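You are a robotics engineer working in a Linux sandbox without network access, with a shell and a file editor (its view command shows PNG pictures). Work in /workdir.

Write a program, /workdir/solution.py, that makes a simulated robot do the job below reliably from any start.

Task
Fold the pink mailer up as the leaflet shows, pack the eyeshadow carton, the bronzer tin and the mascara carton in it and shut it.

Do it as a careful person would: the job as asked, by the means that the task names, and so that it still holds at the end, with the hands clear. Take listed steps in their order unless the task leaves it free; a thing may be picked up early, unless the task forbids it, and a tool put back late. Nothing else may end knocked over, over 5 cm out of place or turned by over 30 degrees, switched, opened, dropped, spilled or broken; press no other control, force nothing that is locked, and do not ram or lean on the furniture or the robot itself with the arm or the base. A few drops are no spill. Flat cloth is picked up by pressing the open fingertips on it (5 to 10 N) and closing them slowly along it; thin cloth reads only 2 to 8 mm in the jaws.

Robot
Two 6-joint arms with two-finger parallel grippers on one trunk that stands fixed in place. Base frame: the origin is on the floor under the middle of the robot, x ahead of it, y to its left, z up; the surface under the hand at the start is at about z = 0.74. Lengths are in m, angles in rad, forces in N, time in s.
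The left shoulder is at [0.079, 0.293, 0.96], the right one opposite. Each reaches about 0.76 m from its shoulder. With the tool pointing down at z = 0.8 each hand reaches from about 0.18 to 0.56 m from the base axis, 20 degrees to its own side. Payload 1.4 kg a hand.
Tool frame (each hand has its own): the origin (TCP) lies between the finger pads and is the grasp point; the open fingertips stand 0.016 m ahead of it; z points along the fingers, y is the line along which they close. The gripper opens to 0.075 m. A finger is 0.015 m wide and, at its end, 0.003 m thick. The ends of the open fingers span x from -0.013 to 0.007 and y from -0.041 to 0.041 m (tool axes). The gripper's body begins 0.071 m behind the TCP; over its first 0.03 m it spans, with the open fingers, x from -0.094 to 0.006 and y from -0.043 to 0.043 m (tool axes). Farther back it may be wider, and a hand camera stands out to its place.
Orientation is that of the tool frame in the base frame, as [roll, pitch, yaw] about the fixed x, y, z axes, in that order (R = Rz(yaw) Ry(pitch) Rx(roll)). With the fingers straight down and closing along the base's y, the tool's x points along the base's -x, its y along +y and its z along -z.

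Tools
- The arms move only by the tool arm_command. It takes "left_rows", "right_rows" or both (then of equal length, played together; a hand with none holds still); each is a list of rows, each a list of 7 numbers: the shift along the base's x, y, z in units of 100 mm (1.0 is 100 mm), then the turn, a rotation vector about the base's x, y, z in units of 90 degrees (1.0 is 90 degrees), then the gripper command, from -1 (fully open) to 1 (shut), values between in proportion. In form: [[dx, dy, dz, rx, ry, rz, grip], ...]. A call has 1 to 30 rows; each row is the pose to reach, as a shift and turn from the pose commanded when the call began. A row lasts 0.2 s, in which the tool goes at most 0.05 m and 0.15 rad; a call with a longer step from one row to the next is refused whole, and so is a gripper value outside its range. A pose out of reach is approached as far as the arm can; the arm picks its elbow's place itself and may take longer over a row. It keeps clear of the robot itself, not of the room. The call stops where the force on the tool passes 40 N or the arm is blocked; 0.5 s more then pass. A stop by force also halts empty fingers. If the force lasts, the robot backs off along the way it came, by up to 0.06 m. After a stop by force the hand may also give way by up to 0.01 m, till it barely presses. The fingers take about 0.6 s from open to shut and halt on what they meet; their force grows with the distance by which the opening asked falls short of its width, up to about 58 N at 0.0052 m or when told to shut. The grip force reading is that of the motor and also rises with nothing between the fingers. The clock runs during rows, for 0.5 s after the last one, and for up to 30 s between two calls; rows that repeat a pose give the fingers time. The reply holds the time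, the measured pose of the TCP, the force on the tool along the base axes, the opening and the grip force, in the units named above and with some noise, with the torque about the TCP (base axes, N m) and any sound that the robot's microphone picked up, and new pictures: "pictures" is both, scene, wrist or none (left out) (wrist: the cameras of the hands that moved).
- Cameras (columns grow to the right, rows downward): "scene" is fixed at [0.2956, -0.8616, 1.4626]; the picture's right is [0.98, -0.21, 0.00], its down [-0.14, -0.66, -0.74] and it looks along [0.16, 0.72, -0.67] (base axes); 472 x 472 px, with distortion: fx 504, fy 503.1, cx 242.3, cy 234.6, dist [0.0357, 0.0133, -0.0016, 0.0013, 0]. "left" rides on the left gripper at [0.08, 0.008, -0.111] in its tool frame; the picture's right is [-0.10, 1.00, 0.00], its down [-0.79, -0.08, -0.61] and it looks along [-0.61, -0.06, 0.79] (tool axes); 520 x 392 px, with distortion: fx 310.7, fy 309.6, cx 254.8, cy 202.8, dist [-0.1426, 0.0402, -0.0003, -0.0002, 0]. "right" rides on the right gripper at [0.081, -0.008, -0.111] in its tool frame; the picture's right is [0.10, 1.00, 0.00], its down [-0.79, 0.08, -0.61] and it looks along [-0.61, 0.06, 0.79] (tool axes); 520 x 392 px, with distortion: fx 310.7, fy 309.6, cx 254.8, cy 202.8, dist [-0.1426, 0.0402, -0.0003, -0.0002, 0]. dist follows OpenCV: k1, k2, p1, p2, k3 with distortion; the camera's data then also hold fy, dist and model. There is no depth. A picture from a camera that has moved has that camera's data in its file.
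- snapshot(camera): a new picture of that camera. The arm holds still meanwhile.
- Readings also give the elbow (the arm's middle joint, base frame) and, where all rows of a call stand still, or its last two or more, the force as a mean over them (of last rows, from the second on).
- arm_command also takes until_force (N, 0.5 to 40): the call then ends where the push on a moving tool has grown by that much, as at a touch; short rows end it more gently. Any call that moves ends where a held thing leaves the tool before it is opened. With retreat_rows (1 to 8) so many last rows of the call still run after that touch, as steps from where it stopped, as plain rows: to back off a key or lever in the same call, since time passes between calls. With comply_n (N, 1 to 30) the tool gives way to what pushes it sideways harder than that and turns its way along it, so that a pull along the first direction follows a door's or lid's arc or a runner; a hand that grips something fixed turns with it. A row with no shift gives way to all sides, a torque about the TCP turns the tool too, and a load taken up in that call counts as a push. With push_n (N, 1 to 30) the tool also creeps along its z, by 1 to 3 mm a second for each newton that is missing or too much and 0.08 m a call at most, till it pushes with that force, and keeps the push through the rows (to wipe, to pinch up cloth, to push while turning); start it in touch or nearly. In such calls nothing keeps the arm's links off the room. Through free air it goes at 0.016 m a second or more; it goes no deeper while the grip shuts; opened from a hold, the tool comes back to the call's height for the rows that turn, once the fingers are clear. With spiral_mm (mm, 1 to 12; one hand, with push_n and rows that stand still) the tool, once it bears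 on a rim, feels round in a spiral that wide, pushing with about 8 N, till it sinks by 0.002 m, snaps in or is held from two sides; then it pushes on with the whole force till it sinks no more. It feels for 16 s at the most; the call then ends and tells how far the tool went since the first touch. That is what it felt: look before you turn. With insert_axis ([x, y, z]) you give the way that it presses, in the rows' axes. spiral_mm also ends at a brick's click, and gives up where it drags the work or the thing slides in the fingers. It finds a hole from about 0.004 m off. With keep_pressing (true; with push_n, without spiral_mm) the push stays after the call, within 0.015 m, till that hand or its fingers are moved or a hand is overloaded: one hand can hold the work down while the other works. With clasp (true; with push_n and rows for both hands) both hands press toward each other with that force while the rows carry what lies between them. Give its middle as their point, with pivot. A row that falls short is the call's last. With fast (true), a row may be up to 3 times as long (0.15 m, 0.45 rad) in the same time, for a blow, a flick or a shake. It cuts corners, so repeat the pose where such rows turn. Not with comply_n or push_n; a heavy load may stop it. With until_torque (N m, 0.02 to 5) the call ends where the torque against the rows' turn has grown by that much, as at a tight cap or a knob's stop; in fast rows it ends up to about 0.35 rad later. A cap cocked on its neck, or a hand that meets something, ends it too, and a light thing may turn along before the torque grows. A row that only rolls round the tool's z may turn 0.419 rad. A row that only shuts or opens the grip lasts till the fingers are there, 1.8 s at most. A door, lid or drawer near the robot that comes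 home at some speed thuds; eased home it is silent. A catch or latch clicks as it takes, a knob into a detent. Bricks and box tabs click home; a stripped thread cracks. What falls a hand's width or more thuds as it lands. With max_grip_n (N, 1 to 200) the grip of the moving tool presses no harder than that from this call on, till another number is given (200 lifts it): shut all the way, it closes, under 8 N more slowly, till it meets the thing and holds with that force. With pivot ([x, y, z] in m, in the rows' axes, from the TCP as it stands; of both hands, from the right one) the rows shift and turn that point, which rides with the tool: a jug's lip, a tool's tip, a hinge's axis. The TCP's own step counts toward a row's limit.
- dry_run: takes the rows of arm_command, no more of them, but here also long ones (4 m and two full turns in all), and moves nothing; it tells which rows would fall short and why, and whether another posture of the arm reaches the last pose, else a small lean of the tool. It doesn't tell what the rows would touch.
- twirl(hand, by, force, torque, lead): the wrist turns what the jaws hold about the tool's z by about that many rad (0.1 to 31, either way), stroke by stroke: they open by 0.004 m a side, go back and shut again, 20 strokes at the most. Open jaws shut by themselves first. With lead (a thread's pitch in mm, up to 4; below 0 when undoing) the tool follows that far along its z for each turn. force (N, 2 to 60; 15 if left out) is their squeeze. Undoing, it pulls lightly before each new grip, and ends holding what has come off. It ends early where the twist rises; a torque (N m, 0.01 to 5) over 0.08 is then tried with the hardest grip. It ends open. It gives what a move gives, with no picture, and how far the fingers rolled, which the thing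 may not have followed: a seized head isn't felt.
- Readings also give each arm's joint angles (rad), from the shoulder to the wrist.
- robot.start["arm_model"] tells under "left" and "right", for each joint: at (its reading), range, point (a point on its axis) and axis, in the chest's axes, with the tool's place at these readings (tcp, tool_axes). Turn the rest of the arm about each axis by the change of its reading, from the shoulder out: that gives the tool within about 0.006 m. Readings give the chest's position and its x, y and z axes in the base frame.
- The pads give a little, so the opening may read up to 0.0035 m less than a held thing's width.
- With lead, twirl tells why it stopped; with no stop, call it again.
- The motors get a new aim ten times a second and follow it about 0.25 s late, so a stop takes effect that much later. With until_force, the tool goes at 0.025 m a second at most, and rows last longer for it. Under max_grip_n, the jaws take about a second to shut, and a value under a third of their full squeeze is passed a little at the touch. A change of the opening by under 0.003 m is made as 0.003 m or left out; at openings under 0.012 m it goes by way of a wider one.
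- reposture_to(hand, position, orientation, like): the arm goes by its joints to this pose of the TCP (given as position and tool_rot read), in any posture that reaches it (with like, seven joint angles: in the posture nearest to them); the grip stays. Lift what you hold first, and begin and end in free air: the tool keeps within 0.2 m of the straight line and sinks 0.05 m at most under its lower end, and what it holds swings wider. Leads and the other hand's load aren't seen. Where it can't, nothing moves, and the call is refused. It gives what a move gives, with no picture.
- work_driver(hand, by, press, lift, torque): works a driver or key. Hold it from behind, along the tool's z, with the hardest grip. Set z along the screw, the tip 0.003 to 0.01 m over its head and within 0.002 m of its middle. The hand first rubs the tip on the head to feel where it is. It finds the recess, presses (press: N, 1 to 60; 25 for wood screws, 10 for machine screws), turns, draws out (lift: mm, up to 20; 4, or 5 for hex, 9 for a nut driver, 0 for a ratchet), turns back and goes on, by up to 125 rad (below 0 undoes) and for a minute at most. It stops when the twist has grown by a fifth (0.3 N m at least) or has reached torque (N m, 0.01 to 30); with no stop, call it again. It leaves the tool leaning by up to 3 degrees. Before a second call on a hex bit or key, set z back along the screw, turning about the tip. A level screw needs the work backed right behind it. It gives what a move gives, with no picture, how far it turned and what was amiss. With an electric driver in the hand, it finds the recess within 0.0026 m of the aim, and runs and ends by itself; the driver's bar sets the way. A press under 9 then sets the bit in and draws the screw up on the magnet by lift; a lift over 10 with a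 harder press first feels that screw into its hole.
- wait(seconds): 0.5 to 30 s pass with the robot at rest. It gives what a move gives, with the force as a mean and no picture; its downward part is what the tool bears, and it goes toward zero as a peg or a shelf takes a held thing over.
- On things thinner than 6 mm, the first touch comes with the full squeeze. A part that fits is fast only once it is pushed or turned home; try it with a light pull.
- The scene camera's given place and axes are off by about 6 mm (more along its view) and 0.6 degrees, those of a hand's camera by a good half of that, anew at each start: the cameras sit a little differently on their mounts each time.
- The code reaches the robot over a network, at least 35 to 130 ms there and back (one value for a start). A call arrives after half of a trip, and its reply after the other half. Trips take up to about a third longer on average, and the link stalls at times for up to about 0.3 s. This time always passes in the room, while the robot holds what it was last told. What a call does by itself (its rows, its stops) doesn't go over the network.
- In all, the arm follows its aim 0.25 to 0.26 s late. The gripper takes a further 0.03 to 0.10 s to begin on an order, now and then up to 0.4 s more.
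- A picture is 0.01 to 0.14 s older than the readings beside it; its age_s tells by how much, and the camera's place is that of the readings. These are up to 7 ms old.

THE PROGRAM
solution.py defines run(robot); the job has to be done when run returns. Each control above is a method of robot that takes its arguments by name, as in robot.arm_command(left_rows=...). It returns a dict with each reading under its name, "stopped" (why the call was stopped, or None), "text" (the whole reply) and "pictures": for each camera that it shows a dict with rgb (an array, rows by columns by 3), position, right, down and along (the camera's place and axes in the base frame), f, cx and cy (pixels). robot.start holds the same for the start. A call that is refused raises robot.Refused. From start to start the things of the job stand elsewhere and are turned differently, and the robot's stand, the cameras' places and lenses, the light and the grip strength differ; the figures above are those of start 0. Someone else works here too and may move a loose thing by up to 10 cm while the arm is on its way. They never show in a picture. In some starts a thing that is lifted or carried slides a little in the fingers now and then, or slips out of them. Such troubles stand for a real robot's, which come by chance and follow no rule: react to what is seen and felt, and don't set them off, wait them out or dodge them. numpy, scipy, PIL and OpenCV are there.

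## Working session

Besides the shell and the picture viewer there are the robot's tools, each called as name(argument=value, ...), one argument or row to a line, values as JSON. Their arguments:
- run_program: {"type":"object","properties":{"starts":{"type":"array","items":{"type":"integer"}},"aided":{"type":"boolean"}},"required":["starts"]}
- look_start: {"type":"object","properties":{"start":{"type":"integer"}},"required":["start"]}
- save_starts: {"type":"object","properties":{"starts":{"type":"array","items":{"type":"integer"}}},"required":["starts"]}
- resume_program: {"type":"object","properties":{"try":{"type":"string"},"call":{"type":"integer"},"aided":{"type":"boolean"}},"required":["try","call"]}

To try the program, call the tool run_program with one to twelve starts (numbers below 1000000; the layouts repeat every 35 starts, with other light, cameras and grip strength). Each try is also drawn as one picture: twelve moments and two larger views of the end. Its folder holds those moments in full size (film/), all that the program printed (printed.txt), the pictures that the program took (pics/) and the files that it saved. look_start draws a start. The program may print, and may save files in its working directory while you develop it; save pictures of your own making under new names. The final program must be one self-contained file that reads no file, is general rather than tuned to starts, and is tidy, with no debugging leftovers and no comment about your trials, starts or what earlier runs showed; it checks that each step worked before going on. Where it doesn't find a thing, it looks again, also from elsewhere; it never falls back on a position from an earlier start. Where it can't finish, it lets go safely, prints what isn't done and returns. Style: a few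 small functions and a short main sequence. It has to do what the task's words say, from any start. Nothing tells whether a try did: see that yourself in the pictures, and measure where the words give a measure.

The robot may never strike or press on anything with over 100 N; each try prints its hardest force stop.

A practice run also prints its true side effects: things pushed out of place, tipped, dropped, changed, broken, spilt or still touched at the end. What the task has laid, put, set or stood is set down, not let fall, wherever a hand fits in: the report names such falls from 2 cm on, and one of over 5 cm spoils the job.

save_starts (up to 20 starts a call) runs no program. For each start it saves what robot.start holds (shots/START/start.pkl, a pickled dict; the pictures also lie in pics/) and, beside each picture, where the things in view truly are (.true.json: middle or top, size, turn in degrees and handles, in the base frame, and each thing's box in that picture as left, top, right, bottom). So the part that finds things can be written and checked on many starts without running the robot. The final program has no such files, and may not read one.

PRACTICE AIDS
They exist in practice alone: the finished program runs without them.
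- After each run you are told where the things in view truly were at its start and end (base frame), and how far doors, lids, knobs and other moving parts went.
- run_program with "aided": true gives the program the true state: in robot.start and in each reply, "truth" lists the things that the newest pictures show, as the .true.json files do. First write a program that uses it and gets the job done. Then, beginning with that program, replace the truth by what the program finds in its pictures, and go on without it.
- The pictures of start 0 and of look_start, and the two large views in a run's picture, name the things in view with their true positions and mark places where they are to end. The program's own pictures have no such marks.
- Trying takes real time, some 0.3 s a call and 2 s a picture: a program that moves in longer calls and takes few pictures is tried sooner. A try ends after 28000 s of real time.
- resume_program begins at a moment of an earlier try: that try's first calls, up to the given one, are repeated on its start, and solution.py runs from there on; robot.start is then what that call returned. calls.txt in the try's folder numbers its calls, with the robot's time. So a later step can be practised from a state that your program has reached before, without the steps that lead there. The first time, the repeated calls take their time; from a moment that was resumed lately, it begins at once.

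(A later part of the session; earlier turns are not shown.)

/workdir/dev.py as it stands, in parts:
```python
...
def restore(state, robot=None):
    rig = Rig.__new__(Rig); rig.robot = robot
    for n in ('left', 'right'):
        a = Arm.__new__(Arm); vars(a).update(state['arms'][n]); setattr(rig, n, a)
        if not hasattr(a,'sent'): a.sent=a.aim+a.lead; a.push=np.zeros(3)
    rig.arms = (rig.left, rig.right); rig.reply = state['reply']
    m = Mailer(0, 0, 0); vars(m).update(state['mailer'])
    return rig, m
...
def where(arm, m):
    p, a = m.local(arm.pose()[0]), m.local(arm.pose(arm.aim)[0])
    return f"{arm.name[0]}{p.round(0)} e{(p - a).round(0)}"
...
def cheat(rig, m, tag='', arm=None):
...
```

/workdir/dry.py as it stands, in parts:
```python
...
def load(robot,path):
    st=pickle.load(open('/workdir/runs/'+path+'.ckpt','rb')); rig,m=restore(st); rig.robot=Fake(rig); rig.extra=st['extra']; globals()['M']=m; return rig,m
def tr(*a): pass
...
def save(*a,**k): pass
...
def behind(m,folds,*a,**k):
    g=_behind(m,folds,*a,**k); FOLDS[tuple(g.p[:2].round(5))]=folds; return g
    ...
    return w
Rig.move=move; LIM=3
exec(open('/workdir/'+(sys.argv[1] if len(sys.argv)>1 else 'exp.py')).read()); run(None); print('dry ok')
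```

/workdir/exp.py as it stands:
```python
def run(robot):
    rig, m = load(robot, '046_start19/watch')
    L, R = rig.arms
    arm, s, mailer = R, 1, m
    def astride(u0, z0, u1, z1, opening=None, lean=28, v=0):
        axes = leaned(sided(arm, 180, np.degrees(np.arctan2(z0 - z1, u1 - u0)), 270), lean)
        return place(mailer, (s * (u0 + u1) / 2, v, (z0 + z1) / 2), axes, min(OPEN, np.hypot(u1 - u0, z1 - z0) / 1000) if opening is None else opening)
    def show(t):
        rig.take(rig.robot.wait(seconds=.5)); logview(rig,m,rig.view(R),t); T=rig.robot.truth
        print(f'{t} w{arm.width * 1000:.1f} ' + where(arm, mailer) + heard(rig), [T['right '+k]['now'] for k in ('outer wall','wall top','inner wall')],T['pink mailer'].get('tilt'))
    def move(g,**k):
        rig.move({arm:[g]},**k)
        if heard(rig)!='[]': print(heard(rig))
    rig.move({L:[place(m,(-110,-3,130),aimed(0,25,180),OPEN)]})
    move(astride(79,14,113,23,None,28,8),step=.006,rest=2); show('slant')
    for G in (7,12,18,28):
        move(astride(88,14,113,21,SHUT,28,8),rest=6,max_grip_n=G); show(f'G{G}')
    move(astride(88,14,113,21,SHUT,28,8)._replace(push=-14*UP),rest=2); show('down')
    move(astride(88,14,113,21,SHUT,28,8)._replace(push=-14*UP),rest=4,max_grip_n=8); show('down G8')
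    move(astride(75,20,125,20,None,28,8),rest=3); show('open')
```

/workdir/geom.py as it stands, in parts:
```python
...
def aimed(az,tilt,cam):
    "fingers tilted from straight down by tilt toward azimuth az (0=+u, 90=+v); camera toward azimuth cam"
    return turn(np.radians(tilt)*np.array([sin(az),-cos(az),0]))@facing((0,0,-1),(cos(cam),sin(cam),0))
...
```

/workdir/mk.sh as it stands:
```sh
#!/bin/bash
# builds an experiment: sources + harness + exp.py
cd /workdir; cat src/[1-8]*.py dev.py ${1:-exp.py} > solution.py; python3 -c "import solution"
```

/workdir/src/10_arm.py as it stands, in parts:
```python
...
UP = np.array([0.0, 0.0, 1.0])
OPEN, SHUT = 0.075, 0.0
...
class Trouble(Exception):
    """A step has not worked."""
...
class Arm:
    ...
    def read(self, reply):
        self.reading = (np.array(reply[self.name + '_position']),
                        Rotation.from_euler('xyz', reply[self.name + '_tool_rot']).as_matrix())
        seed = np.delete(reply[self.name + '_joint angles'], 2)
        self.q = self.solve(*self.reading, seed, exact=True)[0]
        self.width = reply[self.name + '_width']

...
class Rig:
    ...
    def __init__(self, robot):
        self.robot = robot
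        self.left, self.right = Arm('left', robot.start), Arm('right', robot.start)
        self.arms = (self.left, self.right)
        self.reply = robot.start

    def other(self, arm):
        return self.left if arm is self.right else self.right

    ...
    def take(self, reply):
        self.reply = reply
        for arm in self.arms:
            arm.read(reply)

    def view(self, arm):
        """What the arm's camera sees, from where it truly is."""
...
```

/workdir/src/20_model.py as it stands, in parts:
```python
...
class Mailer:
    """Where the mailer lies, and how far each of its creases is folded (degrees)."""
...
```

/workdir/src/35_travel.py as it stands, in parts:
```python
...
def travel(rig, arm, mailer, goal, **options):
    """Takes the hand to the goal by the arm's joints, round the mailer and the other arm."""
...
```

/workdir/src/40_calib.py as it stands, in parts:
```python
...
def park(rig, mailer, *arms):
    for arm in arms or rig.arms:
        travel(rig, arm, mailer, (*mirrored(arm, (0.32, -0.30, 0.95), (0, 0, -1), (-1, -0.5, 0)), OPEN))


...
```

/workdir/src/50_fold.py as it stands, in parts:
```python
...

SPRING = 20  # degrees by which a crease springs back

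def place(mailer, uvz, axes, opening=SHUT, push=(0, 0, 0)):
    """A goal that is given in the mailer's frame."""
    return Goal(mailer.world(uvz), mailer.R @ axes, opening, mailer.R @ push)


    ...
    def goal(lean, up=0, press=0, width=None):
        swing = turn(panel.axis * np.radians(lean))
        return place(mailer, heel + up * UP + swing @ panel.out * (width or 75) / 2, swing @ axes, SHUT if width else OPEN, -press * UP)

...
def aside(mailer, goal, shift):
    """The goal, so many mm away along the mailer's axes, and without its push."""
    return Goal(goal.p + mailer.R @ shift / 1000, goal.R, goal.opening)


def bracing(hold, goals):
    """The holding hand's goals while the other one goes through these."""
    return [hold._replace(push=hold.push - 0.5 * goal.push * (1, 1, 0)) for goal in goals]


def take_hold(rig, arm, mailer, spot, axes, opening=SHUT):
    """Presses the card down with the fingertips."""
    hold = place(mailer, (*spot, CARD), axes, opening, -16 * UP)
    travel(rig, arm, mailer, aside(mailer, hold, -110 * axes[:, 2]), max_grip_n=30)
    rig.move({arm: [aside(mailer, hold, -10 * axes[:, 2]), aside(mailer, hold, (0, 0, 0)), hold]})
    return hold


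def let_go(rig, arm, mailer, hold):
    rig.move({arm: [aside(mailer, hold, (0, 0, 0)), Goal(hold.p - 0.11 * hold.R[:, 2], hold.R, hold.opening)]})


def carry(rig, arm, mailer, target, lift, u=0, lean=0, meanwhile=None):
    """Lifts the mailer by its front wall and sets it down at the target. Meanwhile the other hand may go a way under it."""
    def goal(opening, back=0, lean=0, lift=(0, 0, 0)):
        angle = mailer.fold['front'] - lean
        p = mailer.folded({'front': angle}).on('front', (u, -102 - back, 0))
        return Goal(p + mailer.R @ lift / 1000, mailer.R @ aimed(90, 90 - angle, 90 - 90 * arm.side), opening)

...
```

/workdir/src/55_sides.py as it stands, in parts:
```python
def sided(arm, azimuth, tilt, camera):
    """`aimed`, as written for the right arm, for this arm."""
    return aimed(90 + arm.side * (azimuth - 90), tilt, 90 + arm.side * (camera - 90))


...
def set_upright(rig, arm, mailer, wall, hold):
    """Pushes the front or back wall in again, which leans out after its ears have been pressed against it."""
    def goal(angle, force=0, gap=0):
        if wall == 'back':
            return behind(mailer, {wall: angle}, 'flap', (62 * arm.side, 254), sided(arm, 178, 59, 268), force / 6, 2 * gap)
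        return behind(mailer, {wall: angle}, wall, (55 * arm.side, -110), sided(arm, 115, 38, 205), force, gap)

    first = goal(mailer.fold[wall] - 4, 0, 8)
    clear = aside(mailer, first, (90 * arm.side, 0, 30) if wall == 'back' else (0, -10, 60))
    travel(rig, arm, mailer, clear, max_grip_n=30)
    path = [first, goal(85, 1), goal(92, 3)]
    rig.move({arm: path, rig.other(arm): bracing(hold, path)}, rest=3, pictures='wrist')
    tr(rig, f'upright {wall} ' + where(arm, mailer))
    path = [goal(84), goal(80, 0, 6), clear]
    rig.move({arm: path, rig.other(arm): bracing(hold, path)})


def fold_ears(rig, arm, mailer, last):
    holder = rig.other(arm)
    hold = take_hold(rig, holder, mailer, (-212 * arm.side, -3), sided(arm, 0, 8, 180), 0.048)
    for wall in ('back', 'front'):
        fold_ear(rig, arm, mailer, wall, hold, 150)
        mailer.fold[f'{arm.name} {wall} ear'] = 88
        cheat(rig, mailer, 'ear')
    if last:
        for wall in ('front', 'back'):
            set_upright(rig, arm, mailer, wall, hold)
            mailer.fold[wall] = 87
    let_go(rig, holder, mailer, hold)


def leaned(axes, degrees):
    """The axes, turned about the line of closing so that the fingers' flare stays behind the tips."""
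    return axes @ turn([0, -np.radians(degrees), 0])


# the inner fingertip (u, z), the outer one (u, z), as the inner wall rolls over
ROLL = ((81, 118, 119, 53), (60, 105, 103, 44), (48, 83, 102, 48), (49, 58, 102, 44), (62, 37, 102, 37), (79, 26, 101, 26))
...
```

resume_program(
  try="046_start19",
  call=171,
  aided=true,
)

```text
start 19: the program ran to its end; ended at 472 s after 25 calls; force stops 0; side effects: gift right side is still touched; gift right inner is still touched; picture: runs/047_start19/film.png
truly, at the start (base frame, m): pink mailer middle [0.379, -0.035, 0.741], turned -87.0 degrees; eyeshadow carton middle [0.289, 0.272, 0.748], turned 73.0 degrees; pink mailer inside top [0.383, -0.035, 0.743], turned -87.0 degrees; bronzer tin middle [0.4, 0.297, 0.748], turned -75.0 degrees; mascara carton middle [0.331, -0.357, 0.749], turned -54.0 degrees; pink mailer right front ear middle [0.295, -0.16, 0.741], turned to -0.0 degrees (shut 90.0, open 0.0); pink mailer left front ear middle [0.283, 0.08, 0.741], turned to -0.0 degrees (shut 90.0, open 0.0); pink mailer left wall top middle [0.37, 0.137, 0.741], turned to 0.0 degrees (shut 90.0, open 0.0); pink mailer left outer wall middle [0.372, 0.099, 0.741], turned to -0.0 degrees (shut 90.0, open 0.0); pink mailer left inner wall middle [0.368, 0.176, 0.741], turned to 0.0 degrees (shut 90.0, open 0.0); pink mailer right outer wall middle [0.386, -0.169, 0.741], turned to -0.0 degrees (shut 90.0, open 0.0); pink mailer front wall middle [0.288, -0.04, 0.741], turned to 0.0 degrees (shut 90.0, open 0.0); pink mailer right wall top middle [0.388, -0.208, 0.741], turned to 0.0 degrees (shut 90.0, open 0.0); pink mailer right inner wall middle [0.39, -0.246, 0.741], turned to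 0.0 degrees (shut 90.0, open 0.0); pink mailer left back ear middle [0.464, 0.089, 0.741], turned to 0.0 degrees (shut 90.0, open 0.0); pink mailer right back ear middle [0.476, -0.15, 0.741], turned to 0.0 degrees (shut 90.0, open 0.0)
truly, at the end (base frame, m): pink mailer middle [0.391, -0.012, 0.742], turned -87.0 degrees; eyeshadow carton middle [0.289, 0.272, 0.748], turned 73.0 degrees; pink mailer inside top [0.395, -0.012, 0.744], turned -87.0 degrees; bronzer tin middle [0.4, 0.3, 0.748], turned -74.0 degrees; mascara carton middle [0.331, -0.357, 0.749], turned -54.0 degrees; pink mailer right inner wall middle [0.394, -0.085, 0.79], turned to 88.5 degrees (shut 90.0, open 0.0); pink mailer right outer wall middle [0.396, -0.111, 0.778], turned to 87.5 degrees (shut 90.0, open 0.0); pink mailer right front ear middle [0.362, -0.108, 0.779], turned to 89.5 degrees (shut 90.0, open 0.0); pink mailer right back ear middle [0.432, -0.105, 0.78], turned to 89.0 degrees (shut 90.0, open 0.0); pink mailer right wall top middle [0.396, -0.11, 0.816], turned to 54.6 degrees (shut 90.0, open 0.0); pink mailer left lid wing middle [0.459, 0.106, 0.866], turned to 0.0 degrees (shut 90.0, open 0.0); pink mailer front wall middle [0.332, -0.015, 0.777], turned to 85.5 degrees (shut 90.0, open 0.0); pink mailer back wall middle [0.452, -0.009, 0.777], turned to 82.2 degrees (shut 90.0, open 0.0); pink mailer left back ear middle [0.422, 0.084, 0.779], turned to 91.5 degrees (shut 90.0, open 0.0); pink mailer left front ear middle [0.352, 0.079, 0.778], turned to 94.8 degrees (shut 90.0, open 0.0); pink mailer right lid wing middle [0.47, -0.121, 0.867], turned to 0.0 degrees (shut 90.0, open 0.0)
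truly, parts that move: pink mailer right front ear turns from 90 (shut) to 0 (open) degrees: -0 at the start, -0 to 95.4 on the way, 89.5 at the end; pink mailer left front ear turns from 90 (shut) to 0 (open) degrees: -0 at the start, -0 to 95 on the way, 94.8 at the end; pink mailer left wall top turns from 90 (shut) to 0 (open) degrees: 0 at the start, -0.2 to 0 on the way, -0.2 at the end; pink mailer left outer wall turns from 90 (shut) to 0 (open) degrees: -0 at the start, -0 to 0.1 on the way, 0.1 at the end; pink mailer left inner wall turns from 90 (shut) to 0 (open) degrees: 0 at the start, 0 to 0 on the way, 0 at the end; pink mailer right outer wall turns from 90 (shut) to 0 (open) degrees: -0 at the start, -0 to 90.6 on the way, 87.5 at the end; pink mailer front wall turns from 90 (shut) to 0 (open) degrees: 0 at the start, 0 to 85.9 on the way, 85.5 at the end; pink mailer right wall top turns from 90 (shut) to 0 (open) degrees: 0 at the start, 0 to 80 on the way, 54.6 at the end
slant w34.8 r[96.  9. 18.] e[-0.  1. -1.][] [89.8, 74.8, 93.9] 0
G7 w21.3 r[97. 10. 18.] e[-1.  3.  0.][] [90.3, 68.9, 111.1] 0
G12 w21.3 r[98. 10. 18.] e[-2.  2.  0.][] [90.3, 68.9, 111.1] 0
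G18 w20.4 r[98. 11. 18.] e[-3.  3.  0.][] [90.4, 68.4, 111.6] 0
G28 w16.8 r[88. 13. 19.] e[-12.   5.   2.][] [90.4, 61.1, 118.6] 1
down w16.5 r[84. 12. 17.] e[-16.   4.  -0.][] [90.4, 60.9, 118.8] 0
down G8 w17.1 r[85. 12. 17.] e[-16.   4.  -1.][] [90.3, 67.0, 112.9] 0
open w50.1 r[102.   6.  17.] e[ 2. -2. -3.][] [87.5, 54.6, 88.5] 0
```

```bash
cd /workdir && python3 - <<'E'
s=open('exp.py').read()
s=s[:s.index("    move(astride(79,14")]+'''    move(astride(79,16,110,21,None,42,20),step=.006,rest=2); show('slant')
    g=astride(89,17,107,20,SHUT,42,20)
    move(g,rest=6,max_grip_n=10); show('G10')
    move(g,rest=3,max_grip_n=5)
    g=astride(89,13,107,16,SHUT,42,20)
    for F in (12,20,28,34):
        move(g._replace(push=-F*UP,behind=.084),rest=2,step=.005); show(f'F{F}')
    g=g._replace(push=-28*UP,behind=.084)
    for G in (12,25,3):
        move(g,rest=5,max_grip_n=G); show(f'G{G}')
    move(astride(75,22,125,22,None,42,20),rest=3); show('open')
'''
s=s.replace("rig.view(R)","rig.view(L)").replace("(-110,-3,130),aimed(0,25,180)","(-85,-3,85),aimed(0,22,180)")
open('exp.py','w').write(s)
E
./mk.sh && python3 dry.py | grep  "^[rm]"
```

```text
run:14 r:ROW=1
move:12 r:RWT=2
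move:12 r:RBE=-1
move:12 r:RBE=-1
move:12 r:RIW=-1
move:12 r:RIW=-1
move:12 r:RIW=-1
move:12 r:RIW=-1 r:plat=1
move:12 r:RIW=-1
move:12 r:RIW=-1
move:12 r:RIW=-1
```

resume_program(
  try="046_start19",
  call=171,
  aided=true,
)

```text
start 19: the program crashed; ended at 474 s after 30 calls; force stops 0; side effects: gift left back ear is still touched; gift right side is still touched; gift right roll is still touched; picture: runs/048_start19/film.png
truly, at the start (base frame, m): pink mailer middle [0.379, -0.035, 0.741], turned -87.0 degrees; eyeshadow carton middle [0.289, 0.272, 0.748], turned 73.0 degrees; pink mailer inside top [0.383, -0.035, 0.743], turned -87.0 degrees; bronzer tin middle [0.4, 0.297, 0.748], turned -75.0 degrees; mascara carton middle [0.331, -0.357, 0.749], turned -54.0 degrees; pink mailer right front ear middle [0.295, -0.16, 0.741], turned to -0.0 degrees (shut 90.0, open 0.0); pink mailer left front ear middle [0.283, 0.08, 0.741], turned to -0.0 degrees (shut 90.0, open 0.0); pink mailer left wall top middle [0.37, 0.137, 0.741], turned to 0.0 degrees (shut 90.0, open 0.0); pink mailer left outer wall middle [0.372, 0.099, 0.741], turned to -0.0 degrees (shut 90.0, open 0.0); pink mailer left inner wall middle [0.368, 0.176, 0.741], turned to 0.0 degrees (shut 90.0, open 0.0); pink mailer right outer wall middle [0.386, -0.169, 0.741], turned to -0.0 degrees (shut 90.0, open 0.0); pink mailer front wall middle [0.288, -0.04, 0.741], turned to 0.0 degrees (shut 90.0, open 0.0); pink mailer right wall top middle [0.388, -0.208, 0.741], turned to 0.0 degrees (shut 90.0, open 0.0); pink mailer right inner wall middle [0.39, -0.246, 0.741], turned to 0.0 degrees (shut 90.0, open 0.0); pink mailer left back ear middle [0.464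, 0.089, 0.741], turned to 0.0 degrees (shut 90.0, open 0.0); pink mailer right back ear middle [0.476, -0.15, 0.741], turned to 0.0 degrees (shut 90.0, open 0.0)
truly, at the end (base frame, m): pink mailer middle [0.39, 0.009, 0.748], turned -87.0 degrees; eyeshadow carton middle [0.289, 0.272, 0.748], turned 73.0 degrees; pink mailer inside top [0.394, 0.009, 0.749], turned -87.0 degrees; bronzer tin middle [0.4, 0.297, 0.748], turned -75.0 degrees; mascara carton middle [0.331, -0.357, 0.749], turned -54.0 degrees; pink mailer right inner wall middle [0.396, -0.083, 0.78], turned to 104.6 degrees (shut 90.0, open 0.0); pink mailer right outer wall middle [0.396, -0.092, 0.777], turned to 89.5 degrees (shut 90.0, open 0.0); pink mailer right back ear middle [0.432, -0.086, 0.779], turned to 89.4 degrees (shut 90.0, open 0.0); pink mailer right front ear middle [0.362, -0.09, 0.778], turned to 89.5 degrees (shut 90.0, open 0.0); pink mailer right wall top middle [0.396, -0.091, 0.814], turned to 71.1 degrees (shut 90.0, open 0.0); pink mailer left front ear middle [0.351, 0.097, 0.789], turned to 94.8 degrees (shut 90.0, open 0.0); pink mailer left back ear middle [0.421, 0.105, 0.791], turned to 84.8 degrees (shut 90.0, open 0.0); pink mailer left lid wing middle [0.458, 0.118, 0.879], turned to 0.0 degrees (shut 90.0, open 0.0); pink mailer left outer wall middle [0.383, 0.142, 0.756], turned to -0.2 degrees (shut 90.0, open 0.0); pink mailer back wall middle [0.452, 0.01, 0.783], turned to 82.4 degrees (shut 90.0, open 0.0); pink mailer front wall middle [0.331, 0.003, 0.783], turned to 85.5 degrees (shut 90.0, open 0.0)
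truly, parts that move: pink mailer right front ear turns from 90 (shut) to 0 (open) degrees: -0 at the start, -0 to 92.2 on the way, 89.5 at the end; pink mailer left front ear turns from 90 (shut) to 0 (open) degrees: -0 at the start, -0 to 95 on the way, 94.8 at the end; pink mailer left wall top turns from 90 (shut) to 0 (open) degrees: 0 at the start, 0 to 0 on the way, 0 at the end; pink mailer left outer wall turns from 90 (shut) to 0 (open) degrees: -0 at the start, -0.2 to 0.2 on the way, -0.2 at the end; pink mailer left inner wall turns from 90 (shut) to 0 (open) degrees: 0 at the start, 0 to 0 on the way, 0 at the end; pink mailer right outer wall turns from 90 (shut) to 0 (open) degrees: -0 at the start, -0 to 90.5 on the way, 89.5 at the end; pink mailer front wall turns from 90 (shut) to 0 (open) degrees: 0 at the start, 0 to 85.6 on the way, 85.5 at the end; pink mailer right wall top turns from 90 (shut) to 0 (open) degrees: 0 at the start, 0 to 77.9 on the way, 71.1 at the end
slant w31.8 r[94. 20. 18.] e[-0.  0. -0.][] [89.5, 76.7, 90.0] 0
G10 w21.0 r[94. 21. 20.] e[-3.  3.  2.][] [90.5, 70.0, 103.9] 1
F12 w20.4 r[92. 22. 20.] e[-7.  2.  5.][] [90.4, 69.8, 104.8] 0
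F20 w20.7 r[92. 22. 18.] e[-6.  2.  3.][] [90.4, 69.8, 104.8] 0
F28 w20.7 r[92. 20. 14.] e[-6. -0. -1.][] [90.4, 69.8, 105.0] 0
F34 w20.7 r[93. 21. 14.] e[-5.  1. -1.][] [90.2, 70.1, 104.8] 0
G12 w20.4 r[93. 20. 14.] e[-5. -0. -1.][] [90.4, 69.6, 105.4] 0
G25 w18.9 r[92. 20. 14.] e[-6. -0. -1.][] [90.5, 69.2, 106.3] 0
G3 w19.2 r[93. 20. 14.] e[-5.  0. -1.][] [90.4, 69.2, 106.4] 0
Traceback (most recent call last):
  File "solution.py", line 1139, in run
    move(astride(75,22,125,22,None,42,20),rest=3); show('open')
    ~~~~^^^^^^^^^^^^^^^^^^^^^^^^^^^^^^^^^^^^^^^^^
  File "solution.py", line 1126, in move
    rig.move({arm:[g]},**k)
    ~~~~~~~~^^^^^^^^^^^^^^^
  File "solution.py", line 207, in move
    got_to = self.follow(knots, **options)
  File "solution.py", line 227, in follow
    raise Trouble(fault)
<run_path>.Trouble: right hand out of reach, approached as far as the arm can: row 2 (row 2: the arm would meet the robot's body; short by 0.009 m and 0.052 rad)
```

```bash
cd /workdir && python3 - <<'E'
s=open('exp.py').read()
s=s[:s.index("    move(astride(79,16")]+'''    move(astride(79,19,106,21,None,42,20),step=.006,rest=2)
    g=astride(89,19.5,103,20.5,SHUT,42,20)
    move(g,rest=6,max_grip_n=22); show('G22')
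    move(g,rest=3,max_grip_n=3)
    save(rig,m,'flush')
    g=astride(88,13.5,102,14.5,SHUT,42,20)
    for F in (15,25,33):
        move(g._replace(push=-F*UP,behind=.084),rest=2,step=.005); show(f'F{F}')
    g=g._replace(push=-28*UP,behind=.084)
    for G in (25,55,3):
        move(g,rest=5,max_grip_n=G); show(f'G{G}')
    move(g._replace(opening=.025),rest=5); show(f'25')
'''
open('exp.py','w').write(s)
E
./mk.sh && python3 dry.py | grep  "^[rm]" | grep plat
```

```text
move:12 r:plat=-3 r:RBE=-1
```

resume_program(
  try="046_start19",
  call=171,
  aided=true,
)

```text
start 19: the program ran to its end; ended at 472 s after 27 calls; force stops 0; side effects: gift left front ear is still touched; gift left back ear is still touched; gift right side is still touched; gift right roll is still touched; picture: runs/049_start19/film.png
truly, at the start (base frame, m): pink mailer middle [0.379, -0.035, 0.741], turned -87.0 degrees; eyeshadow carton middle [0.289, 0.272, 0.748], turned 73.0 degrees; pink mailer inside top [0.383, -0.035, 0.743], turned -87.0 degrees; bronzer tin middle [0.4, 0.297, 0.748], turned -75.0 degrees; mascara carton middle [0.331, -0.357, 0.749], turned -54.0 degrees; pink mailer right front ear middle [0.295, -0.16, 0.741], turned to -0.0 degrees (shut 90.0, open 0.0); pink mailer left front ear middle [0.283, 0.08, 0.741], turned to -0.0 degrees (shut 90.0, open 0.0); pink mailer left wall top middle [0.37, 0.137, 0.741], turned to 0.0 degrees (shut 90.0, open 0.0); pink mailer left outer wall middle [0.372, 0.099, 0.741], turned to -0.0 degrees (shut 90.0, open 0.0); pink mailer left inner wall middle [0.368, 0.176, 0.741], turned to 0.0 degrees (shut 90.0, open 0.0); pink mailer right outer wall middle [0.386, -0.169, 0.741],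 turned to -0.0 degrees (shut 90.0, open 0.0); pink mailer front wall middle [0.288, -0.04, 0.741], turned to 0.0 degrees (shut 90.0, open 0.0); pink mailer right wall top middle [0.388, -0.208, 0.741], turned to 0.0 degrees (shut 90.0, open 0.0); pink mailer right inner wall middle [0.39, -0.246, 0.741], turned to 0.0 degrees (shut 90.0, open 0.0); pink mailer left back ear middle [0.464, 0.089, 0.741], turned to 0.0 degrees (shut 90.0, open 0.0); pink mailer right back ear middle [0.476, -0.15, 0.741], turned to 0.0 degrees (shut 90.0, open 0.0)
truly, at the end (base frame, m): pink mailer middle [0.39, 0.018, 0.748], turned -87.0 degrees; eyeshadow carton middle [0.289, 0.272, 0.748], turned 73.0 degrees; pink mailer inside top [0.394, 0.018, 0.749], turned -87.0 degrees; bronzer tin middle [0.4, 0.297, 0.748], turned -75.0 degrees; mascara carton middle [0.331, -0.357, 0.749], turned -54.0 degrees; pink mailer right inner wall middle [0.395, -0.076, 0.778], turned to 93.8 degrees (shut 90.0, open 0.0); pink mailer right outer wall middle [0.395, -0.083, 0.777], turned to 89.5 degrees (shut 90.0, open 0.0); pink mailer right back ear middle [0.43, -0.078, 0.778], turned to 89.4 degrees (shut 90.0, open 0.0); pink mailer right front ear middle [0.363, -0.081, 0.777], turned to 89.5 degrees (shut 90.0, open 0.0); pink mailer right wall top middle [0.395, -0.082, 0.813], turned to 85.6 degrees (shut 90.0, open 0.0); pink mailer left front ear middle [0.353, 0.108, 0.789], turned to 92.1 degrees (shut 90.0, open 0.0); pink mailer left back ear middle [0.421, 0.113, 0.791], turned to 88.2 degrees (shut 90.0, open 0.0); pink mailer left lid wing middle [0.457, 0.126, 0.88], turned to 0.0 degrees (shut 90.0, open 0.0); pink mailer left outer wall middle [0.384, 0.151, 0.757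], turned to -0.1 degrees (shut 90.0, open 0.0); pink mailer back wall middle [0.451, 0.019, 0.783], turned to 83.3 degrees (shut 90.0, open 0.0); pink mailer front wall middle [0.333, 0.013, 0.783], turned to 87.7 degrees (shut 90.0, open 0.0)
truly, parts that move: pink mailer right front ear turns from 90 (shut) to 0 (open) degrees: -0 at the start, -0 to 90 on the way, 89.5 at the end; pink mailer left front ear turns from 90 (shut) to 0 (open) degrees: -0 at the start, -0 to 95 on the way, 92.1 at the end; pink mailer left wall top turns from 90 (shut) to 0 (open) degrees: 0 at the start, 0 to 0 on the way, 0 at the end; pink mailer left outer wall turns from 90 (shut) to 0 (open) degrees: -0 at the start, -0.1 to 0.4 on the way, -0.1 at the end; pink mailer left inner wall turns from 90 (shut) to 0 (open) degrees: 0 at the start, 0 to 0 on the way, 0 at the end; pink mailer right outer wall turns from 90 (shut) to 0 (open) degrees: -0 at the start, -0 to 90.3 on the way, 89.5 at the end; pink mailer front wall turns from 90 (shut) to 0 (open) degrees: 0 at the start, 0 to 87.7 on the way, 87.7 at the end; pink mailer right wall top turns from 90 (shut) to 0 (open) degrees: 0 at the start, 0 to 85.6 on the way, 85.6 at the end
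G22 w9.0 r[90. 20. 21.] e[-5.  2.  2.][] [90.3, 68.3, 111.7] 1
[ckpt flush call 177 t=450]
F15 w9.0 r[86. 21. 20.] e[-9.  1.  6.][] [90.3, 68.4, 111.6] 0
F25 w9.0 r[88. 17. 14.] e[-7. -3. -0.][] [90.3, 68.9, 111.2] 0
F33 w9.0 r[87. 17. 14.] e[-8. -3. -0.][] [90.3, 69.8, 110.3] 0
G25 w9.0 r[88. 17. 13.] e[-7. -3. -1.][] [90.3, 70.1, 109.9] 0
G55 w9.0 r[88. 17. 14.] e[-7. -3. -0.][] [90.3, 70.4, 109.7] 0
G3 w9.0 r[88. 17. 14.] e[-7. -3. -0.][] [90.3, 70.7, 109.4] 0
['heard: click, click', 'heard']
25 w24.9 r[89. 19. 13.] e[-6. -1. -1.][] [89.5, 85.5, 93.9] 4
```

```bash
cd /workdir
python3 - <<'E'
p='src/10_arm.py'; s=open(p).read()
s=s.replace("        self.reply = robot.start\n","        self.reply, self.clicks = robot.start, 0\n")
s=s.replace("        self.reply = reply\n","        self.reply = reply\n        self.clicks += str(reply.get('heard')).count('click')\n")
open(p,'w').write(s)
p='dev.py'; s=open(p).read()
s=s.replace("rig.reply = state['reply']","rig.reply = state['reply']; rig.clicks = 0"); open(p,'w').write(s)
p='src/55_sides.py'; s=open(p).read()
s=s.replace("def fold_ears(rig, arm, mailer, last):","def fold_ears(rig, arm, mailer):")
s=s.replace('''    if last:
        for wall in ('front', 'back'):
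            set_upright(rig, arm, mailer, wall, hold)
            mailer.fold[wall] = 87
''','')
s=s[:s.index("# the inner fingertip")]+'''def under_side(arm, mailer, angle, force=0, u=217):
    axes = leaned(sided(arm, 180, 59, 270), np.interp(angle, (10, 70), (0, 28)))
    return behind(mailer, {arm.name + ' outer wall': angle}, arm.name + ' outer wall', (u * arm.side, 0), axes, force)


def hold_floor(rig, arm, mailer):
    """The other hand holds the floor down, out of this one's way."""
    return take_hold(rig, rig.other(arm), mailer, (-56 * arm.side, -19), sided(arm, 11, 15, 188))


def raise_side(rig, arm, mailer):
    """Bends a side wall up from the table, while the other hand first lifts the mailer and then holds it down."""
    holder, s = rig.other(arm), arm.side
    first = under_side(arm, HOME, 4)
    carry(rig, holder, mailer, HOME, (0, 0, 38), 25 * s, 18, [aside(HOME, first, (s * u, 0, z)) for u, z in ((60, 60), (55, 0), (0, 0))])
    cheat(rig, mailer, 'propped', holder)
    hold = hold_floor(rig, arm, mailer)
    path = [under_side(arm, mailer, angle, 1) for angle in (10, 25, 45)] + [under_side(arm, mailer, angle) for angle in (30, 12)]
    rig.move({arm: path + [aside(mailer, path[-1], (50 * s, 0, 10))], holder: bracing(hold, path)})
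    mailer.fold[arm.name + ' outer wall'] = 20
    let_go(rig, holder, mailer, hold)


# as the inner wall rolls over: u and z of the inner fingertip and of the outer one, then v and the hand's lean
ROLL = ((81, 118, 119, 53, 0, 28), (60, 105, 103, 44, 0, 28), (48, 83, 102, 48, 0, 28), (49, 58, 102, 44, 0, 28),
        (62, 37, 102, 37, 0, 28), (79, 26, 101, 26, 5, 32), (81, 16, 103, 16, 20, 42))


def astride(arm, mailer, u0, z0, u1, z1, v, lean):
    axes = leaned(sided(arm, 180, np.degrees(np.arctan2(z0 - z1, u1 - u0)), 270), lean)
    return place(mailer, (arm.side * (u0 + u1) / 2, v, (z0 + z1) / 2), axes, min(OPEN, np.hypot(u1 - u0, z1 - z0) / 1000))


def press_home(rig, arm, mailer):
    """Pinches the double wall flat, presses its top down with the palm and opens the fingers, so that the tabs drop."""
    clicks, pinch = rig.clicks, astride(arm, mailer, 88, 15.5, 100, 15.5, 20, 42)
    for grip, force in ((25, 27), (35, 32), (45, 35), (55, 35)):
        rig.move({arm: [pinch._replace(opening=SHUT)]}, rest=6, max_grip_n=grip)
        s = f'pinch {arm.width * 1000:.1f} ' + where(arm, mailer)
        press = aside(mailer, pinch, (0, 0, -2))._replace(push=-force * UP, behind=0.084)
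        rig.move({arm: [press._replace(opening=SHUT)]}, rest=1)
        rig.move({arm: [press._replace(opening=0.024)]}, rest=5)
        tr(rig, s + f' clicks {rig.clicks - clicks} ' + where(arm, mailer))
        rig.move({arm: [pinch._replace(opening=0.024)]})
        if rig.clicks > clicks:
            return
    raise Trouble(f'the tabs of the {arm.name} wall do not lock')


def lock_side(rig, arm, mailer):
    holder, outer = rig.other(arm), arm.name + ' outer wall'
    hold = hold_floor(rig, arm, mailer)
    for wall in ('back', 'front'):
        if mailer.fold[wall] < 84:
            set_upright(rig, arm, mailer, wall, hold)
    first = under_side(arm, mailer, max(4, mailer.fold[outer] - 8))
    travel(rig, arm, mailer, aside(mailer, first, (55 * arm.side, 0, 25)))
    path = [aside(mailer, first, (45 * arm.side, 0, 0)), first] + [under_side(arm, mailer, angle, 1) for angle in (30, 50, 70, 82)]
    path.append(under_side(arm, mailer, 89, 1.3, 184))
    rig.move({arm: path, holder: bracing(hold, path)})
    rig.move({arm: [astride(arm, mailer, *ROLL[0])]}, rest=3, max_grip_n=15)
    rig.move({arm: [astride(arm, mailer, *knot) for knot in ROLL[1:]]}, step=0.008, pictures='wrist')
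    tr(rig, f'rolled w{arm.width * 1000:.1f} ' + where(arm, mailer))
    press_home(rig, arm, mailer)
    mailer.fold.update({outer: 90, arm.name + ' wall top': 87, arm.name + ' inner wall': 93})
    rig.move({arm: [astride(arm, mailer, 76, 20, 112, 20, 18, 42), astride(arm, mailer, 76, 100, 112, 100, -30, 28)]})
    let_go(rig, holder, mailer, hold)
'''
s=s.replace('''    path = [goal(84), goal(80, 0, 6), clear]
    rig.move({arm: path, rig.other(arm): bracing(hold, path)})
''','''    path = [goal(84), goal(80, 0, 6), clear]
    rig.move({arm: path, rig.other(arm): bracing(hold, path)})
    mailer.fold[wall] = 88
''').replace("goal(92, 3)]","goal(90.5, 3)]")
open(p,'w').write(s)
p='src/50_fold.py'; s=open(p).read()
s=s.replace("SPRING = 20  # degrees by which a crease springs back","HOME = Mailer(0.385, 0, -90)  # where both hands reach round the mailer best")
open(p,'w').write(s)
E
cat > exp.py <<'E'
def run(robot):
    rig, m = load(robot, '043_start19/ears')
    L, R = rig.arms
    for a in (R,L):
        raise_side(rig,a,m); park(rig,m); cheat(rig,m,'raised')
    save(rig,m,'raised')
    for a in (L,R):
        lock_side(rig,a,m); park(rig,m); cheat(rig,m,'locked')
    save(rig,m,'locked')
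E
sed -i 's/^Rig.move=move;/press_home=lambda *a: None\nRig.move=move;/' dry.py; ./mk.sh && python3 dry.py
```

```text
carry:78 l:front=-0
carry:86 r:RIW=1
carry:88 l:front=0 r:RIW=1
carry:90 r:RIW=1
carry:91 r:RIW=1
take_hold:61 r:RIW=1
raise_side:85 r:RIW=-1
carry:78 r:front=-0
carry:86 l:LIW=1
carry:88 r:front=-1 l:LIW=1
carry:90 l:LIW=1
carry:91 l:LIW=1
take_hold:61 l:LIW=1
raise_side:85 l:LIW=-1
lock_side:126 l:LIW=-1
lock_side:127 l:LIW=-1
lock_side:128 hands=-2 l:LIW=-1
lock_side:126 r:RIW=-1
lock_side:127 r:RIW=-1
lock_side:128 r:RIW=-1 hands=0
dry ok
```

resume_program(
  try="043_start19",
  call=150,
  aided=true,
)

```text
start 19: the program crashed; ended at 512 s after 52 calls; force stops 0; side effects: gift is still touched; gift left front ear is still touched; gift flap is still touched; picture: runs/050_start19/film.png
truly, at the start (base frame, m): pink mailer middle [0.379, -0.035, 0.741], turned -87.0 degrees; eyeshadow carton middle [0.289, 0.272, 0.748], turned 73.0 degrees; pink mailer inside top [0.383, -0.035, 0.743], turned -87.0 degrees; bronzer tin middle [0.4, 0.297, 0.748], turned -75.0 degrees; mascara carton middle [0.331, -0.357, 0.749], turned -54.0 degrees; pink mailer right front ear middle [0.295, -0.16, 0.741], turned to -0.0 degrees (shut 90.0, open 0.0); pink mailer left front ear middle [0.283, 0.08, 0.741], turned to -0.0 degrees (shut 90.0, open 0.0); pink mailer left wall top middle [0.37, 0.137, 0.741], turned to 0.0 degrees (shut 90.0, open 0.0); pink mailer left outer wall middle [0.372, 0.099, 0.741], turned to -0.0 degrees (shut 90.0, open 0.0); pink mailer left inner wall middle [0.368, 0.176, 0.741], turned to 0.0 degrees (shut 90.0, open 0.0); pink mailer right outer wall middle [0.386, -0.169, 0.741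], turned to -0.0 degrees (shut 90.0, open 0.0); pink mailer front wall middle [0.288, -0.04, 0.741], turned to 0.0 degrees (shut 90.0, open 0.0); pink mailer right wall top middle [0.388, -0.208, 0.741], turned to 0.0 degrees (shut 90.0, open 0.0); pink mailer right inner wall middle [0.39, -0.246, 0.741], turned to 0.0 degrees (shut 90.0, open 0.0); pink mailer left back ear middle [0.464, 0.089, 0.741], turned to 0.0 degrees (shut 90.0, open 0.0); pink mailer right back ear middle [0.476, -0.15, 0.741], turned to 0.0 degrees (shut 90.0, open 0.0)
truly, at the end (base frame, m): pink mailer middle [0.393, 0.001, 0.741], turned -88.0 degrees; eyeshadow carton middle [0.289, 0.272, 0.748], turned 73.0 degrees; bronzer tin middle [0.4, 0.276, 0.748], turned -59.0 degrees; mascara carton middle [0.331, -0.357, 0.749], turned -54.0 degrees; pink mailer left back ear middle [0.423, 0.098, 0.777], turned to 87.9 degrees (shut 90.0, open 0.0); pink mailer right front ear middle [0.366, -0.093, 0.775], turned to 95.3 degrees (shut 90.0, open 0.0); pink mailer left front ear middle [0.359, 0.1, 0.775], turned to 78.4 degrees (shut 90.0, open 0.0); pink mailer left outer wall middle [0.388, 0.135, 0.742], turned to 0.0 degrees (shut 90.0, open 0.0); pink mailer right back ear middle [0.43, -0.091, 0.777], turned to 92.9 degrees (shut 90.0, open 0.0); pink mailer front wall middle [0.338, -0.001, 0.777], turned to 92.4 degrees (shut 90.0, open 0.0); pink mailer right outer wall middle [0.398, -0.132, 0.749], turned to 12.1 degrees (shut 90.0, open 0.0); pink mailer left wall top middle [0.386, 0.174, 0.742], turned to 0.3 degrees (shut 90.0, open 0.0); pink mailer back wall middle [0.452, 0.003, 0.777], turned to 86.2 degrees (shut 90.0, open 0.0); pink mailer left lid wing middle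 [0.453, 0.117, 0.867], turned to 0.0 degrees (shut 90.0, open 0.0); pink mailer left inner wall middle [0.385, 0.212, 0.742], turned to 0.4 degrees (shut 90.0, open 0.0); pink mailer lid middle [0.457, 0.003, 0.867], turned to 0.4 degrees (shut 90.0, open 0.0)
truly, parts that move: pink mailer right front ear turns from 90 (shut) to 0 (open) degrees: -0 at the start, -0 to 95.4 on the way, 95.3 at the end; pink mailer left front ear turns from 90 (shut) to 0 (open) degrees: -0 at the start, -0 to 95.1 on the way, 78.4 at the end; pink mailer left wall top turns from 90 (shut) to 0 (open) degrees: 0 at the start, -0.2 to 0.4 on the way, 0.3 at the end; pink mailer left outer wall turns from 90 (shut) to 0 (open) degrees: -0 at the start, -0 to 2.3 on the way, 0 at the end; pink mailer left inner wall turns from 90 (shut) to 0 (open) degrees: 0 at the start, 0 to 0.4 on the way, 0.4 at the end; pink mailer right outer wall turns from 90 (shut) to 0 (open) degrees: -0 at the start, -0 to 12.6 on the way, 12.1 at the end; pink mailer front wall turns from 90 (shut) to 0 (open) degrees: 0 at the start, 0 to 92.4 on the way, 92.4 at the end; pink mailer right wall top turns from 90 (shut) to 0 (open) degrees: 0 at the start, -0.1 to 2.8 on the way, 1.1 at the end
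pinched 2.4 l[ 24. -59.  43.] e[-1.  0. -4.] @392,-3,0,-91,0 BW=90 FW=86 LBE=92 LFE=95 RBE=93 RFE=95
lifted l[ 25. -79.  76.] e[-2. -4. -7.] @388,-1,22,-90,14 BW=84 FW=56
== propped @394,15,1,-89,0 BW=82 FW=86 RIW=2 ROW=3 RWT=2
== raised @394,17,0,-89,0 ROW=13
pinched 2.7 r[-22. -61.  45.] e[ 3. -1. -2.] 
lifted r[-24. -80.  77.] e[ 2. -5. -5.] @388,3,21,-89,15 FW=55
== propped @396,1,0,-90,0 FW=86
== raised 
[ckpt raised call 188 t=472]
upright back l[-65.  70. 196.] e[-3. 14. -3.] @393,1,0,-88,0 BW=86 TF=2
rolled w21.3 l[-93.  18.  14.] e[-1. -2. -2.] 
pinch 2.4 l[-95.  18.  14.] e[-3. -1. -1.] clicks 0 l[-90.  24.  10.] e[ 4.  4. -3.] FW=92 LBE=88 LFE=76
Traceback (most recent call last):
  File "solution.py", line 1152, in run
    lock_side(rig,a,m); park(rig,m); cheat(rig,m,'locked')
    ~~~~~~~~~^^^^^^^^^
  File "solution.py", line 1042, in lock_side
    press_home(rig, arm, mailer)
    ~~~~~~~~~~^^^^^^^^^^^^^^^^^^
  File "solution.py", line 1022, in press_home
    rig.move({arm: [pinch._replace(opening=0.024)]})
    ~~~~~~~~^^^^^^^^^^^^^^^^^^^^^^^^^^^^^^^^^^^^^^^^
  File "solution.py", line 207, in move
    got_to = self.follow(knots, **options)
  File "solution.py", line 227, in follow
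    raise Trouble(fault)
<run_path>.Trouble: stopped in row 3 (left hand): the arm was blocked (hand on something outside); the commanded pose is now the measured one
```

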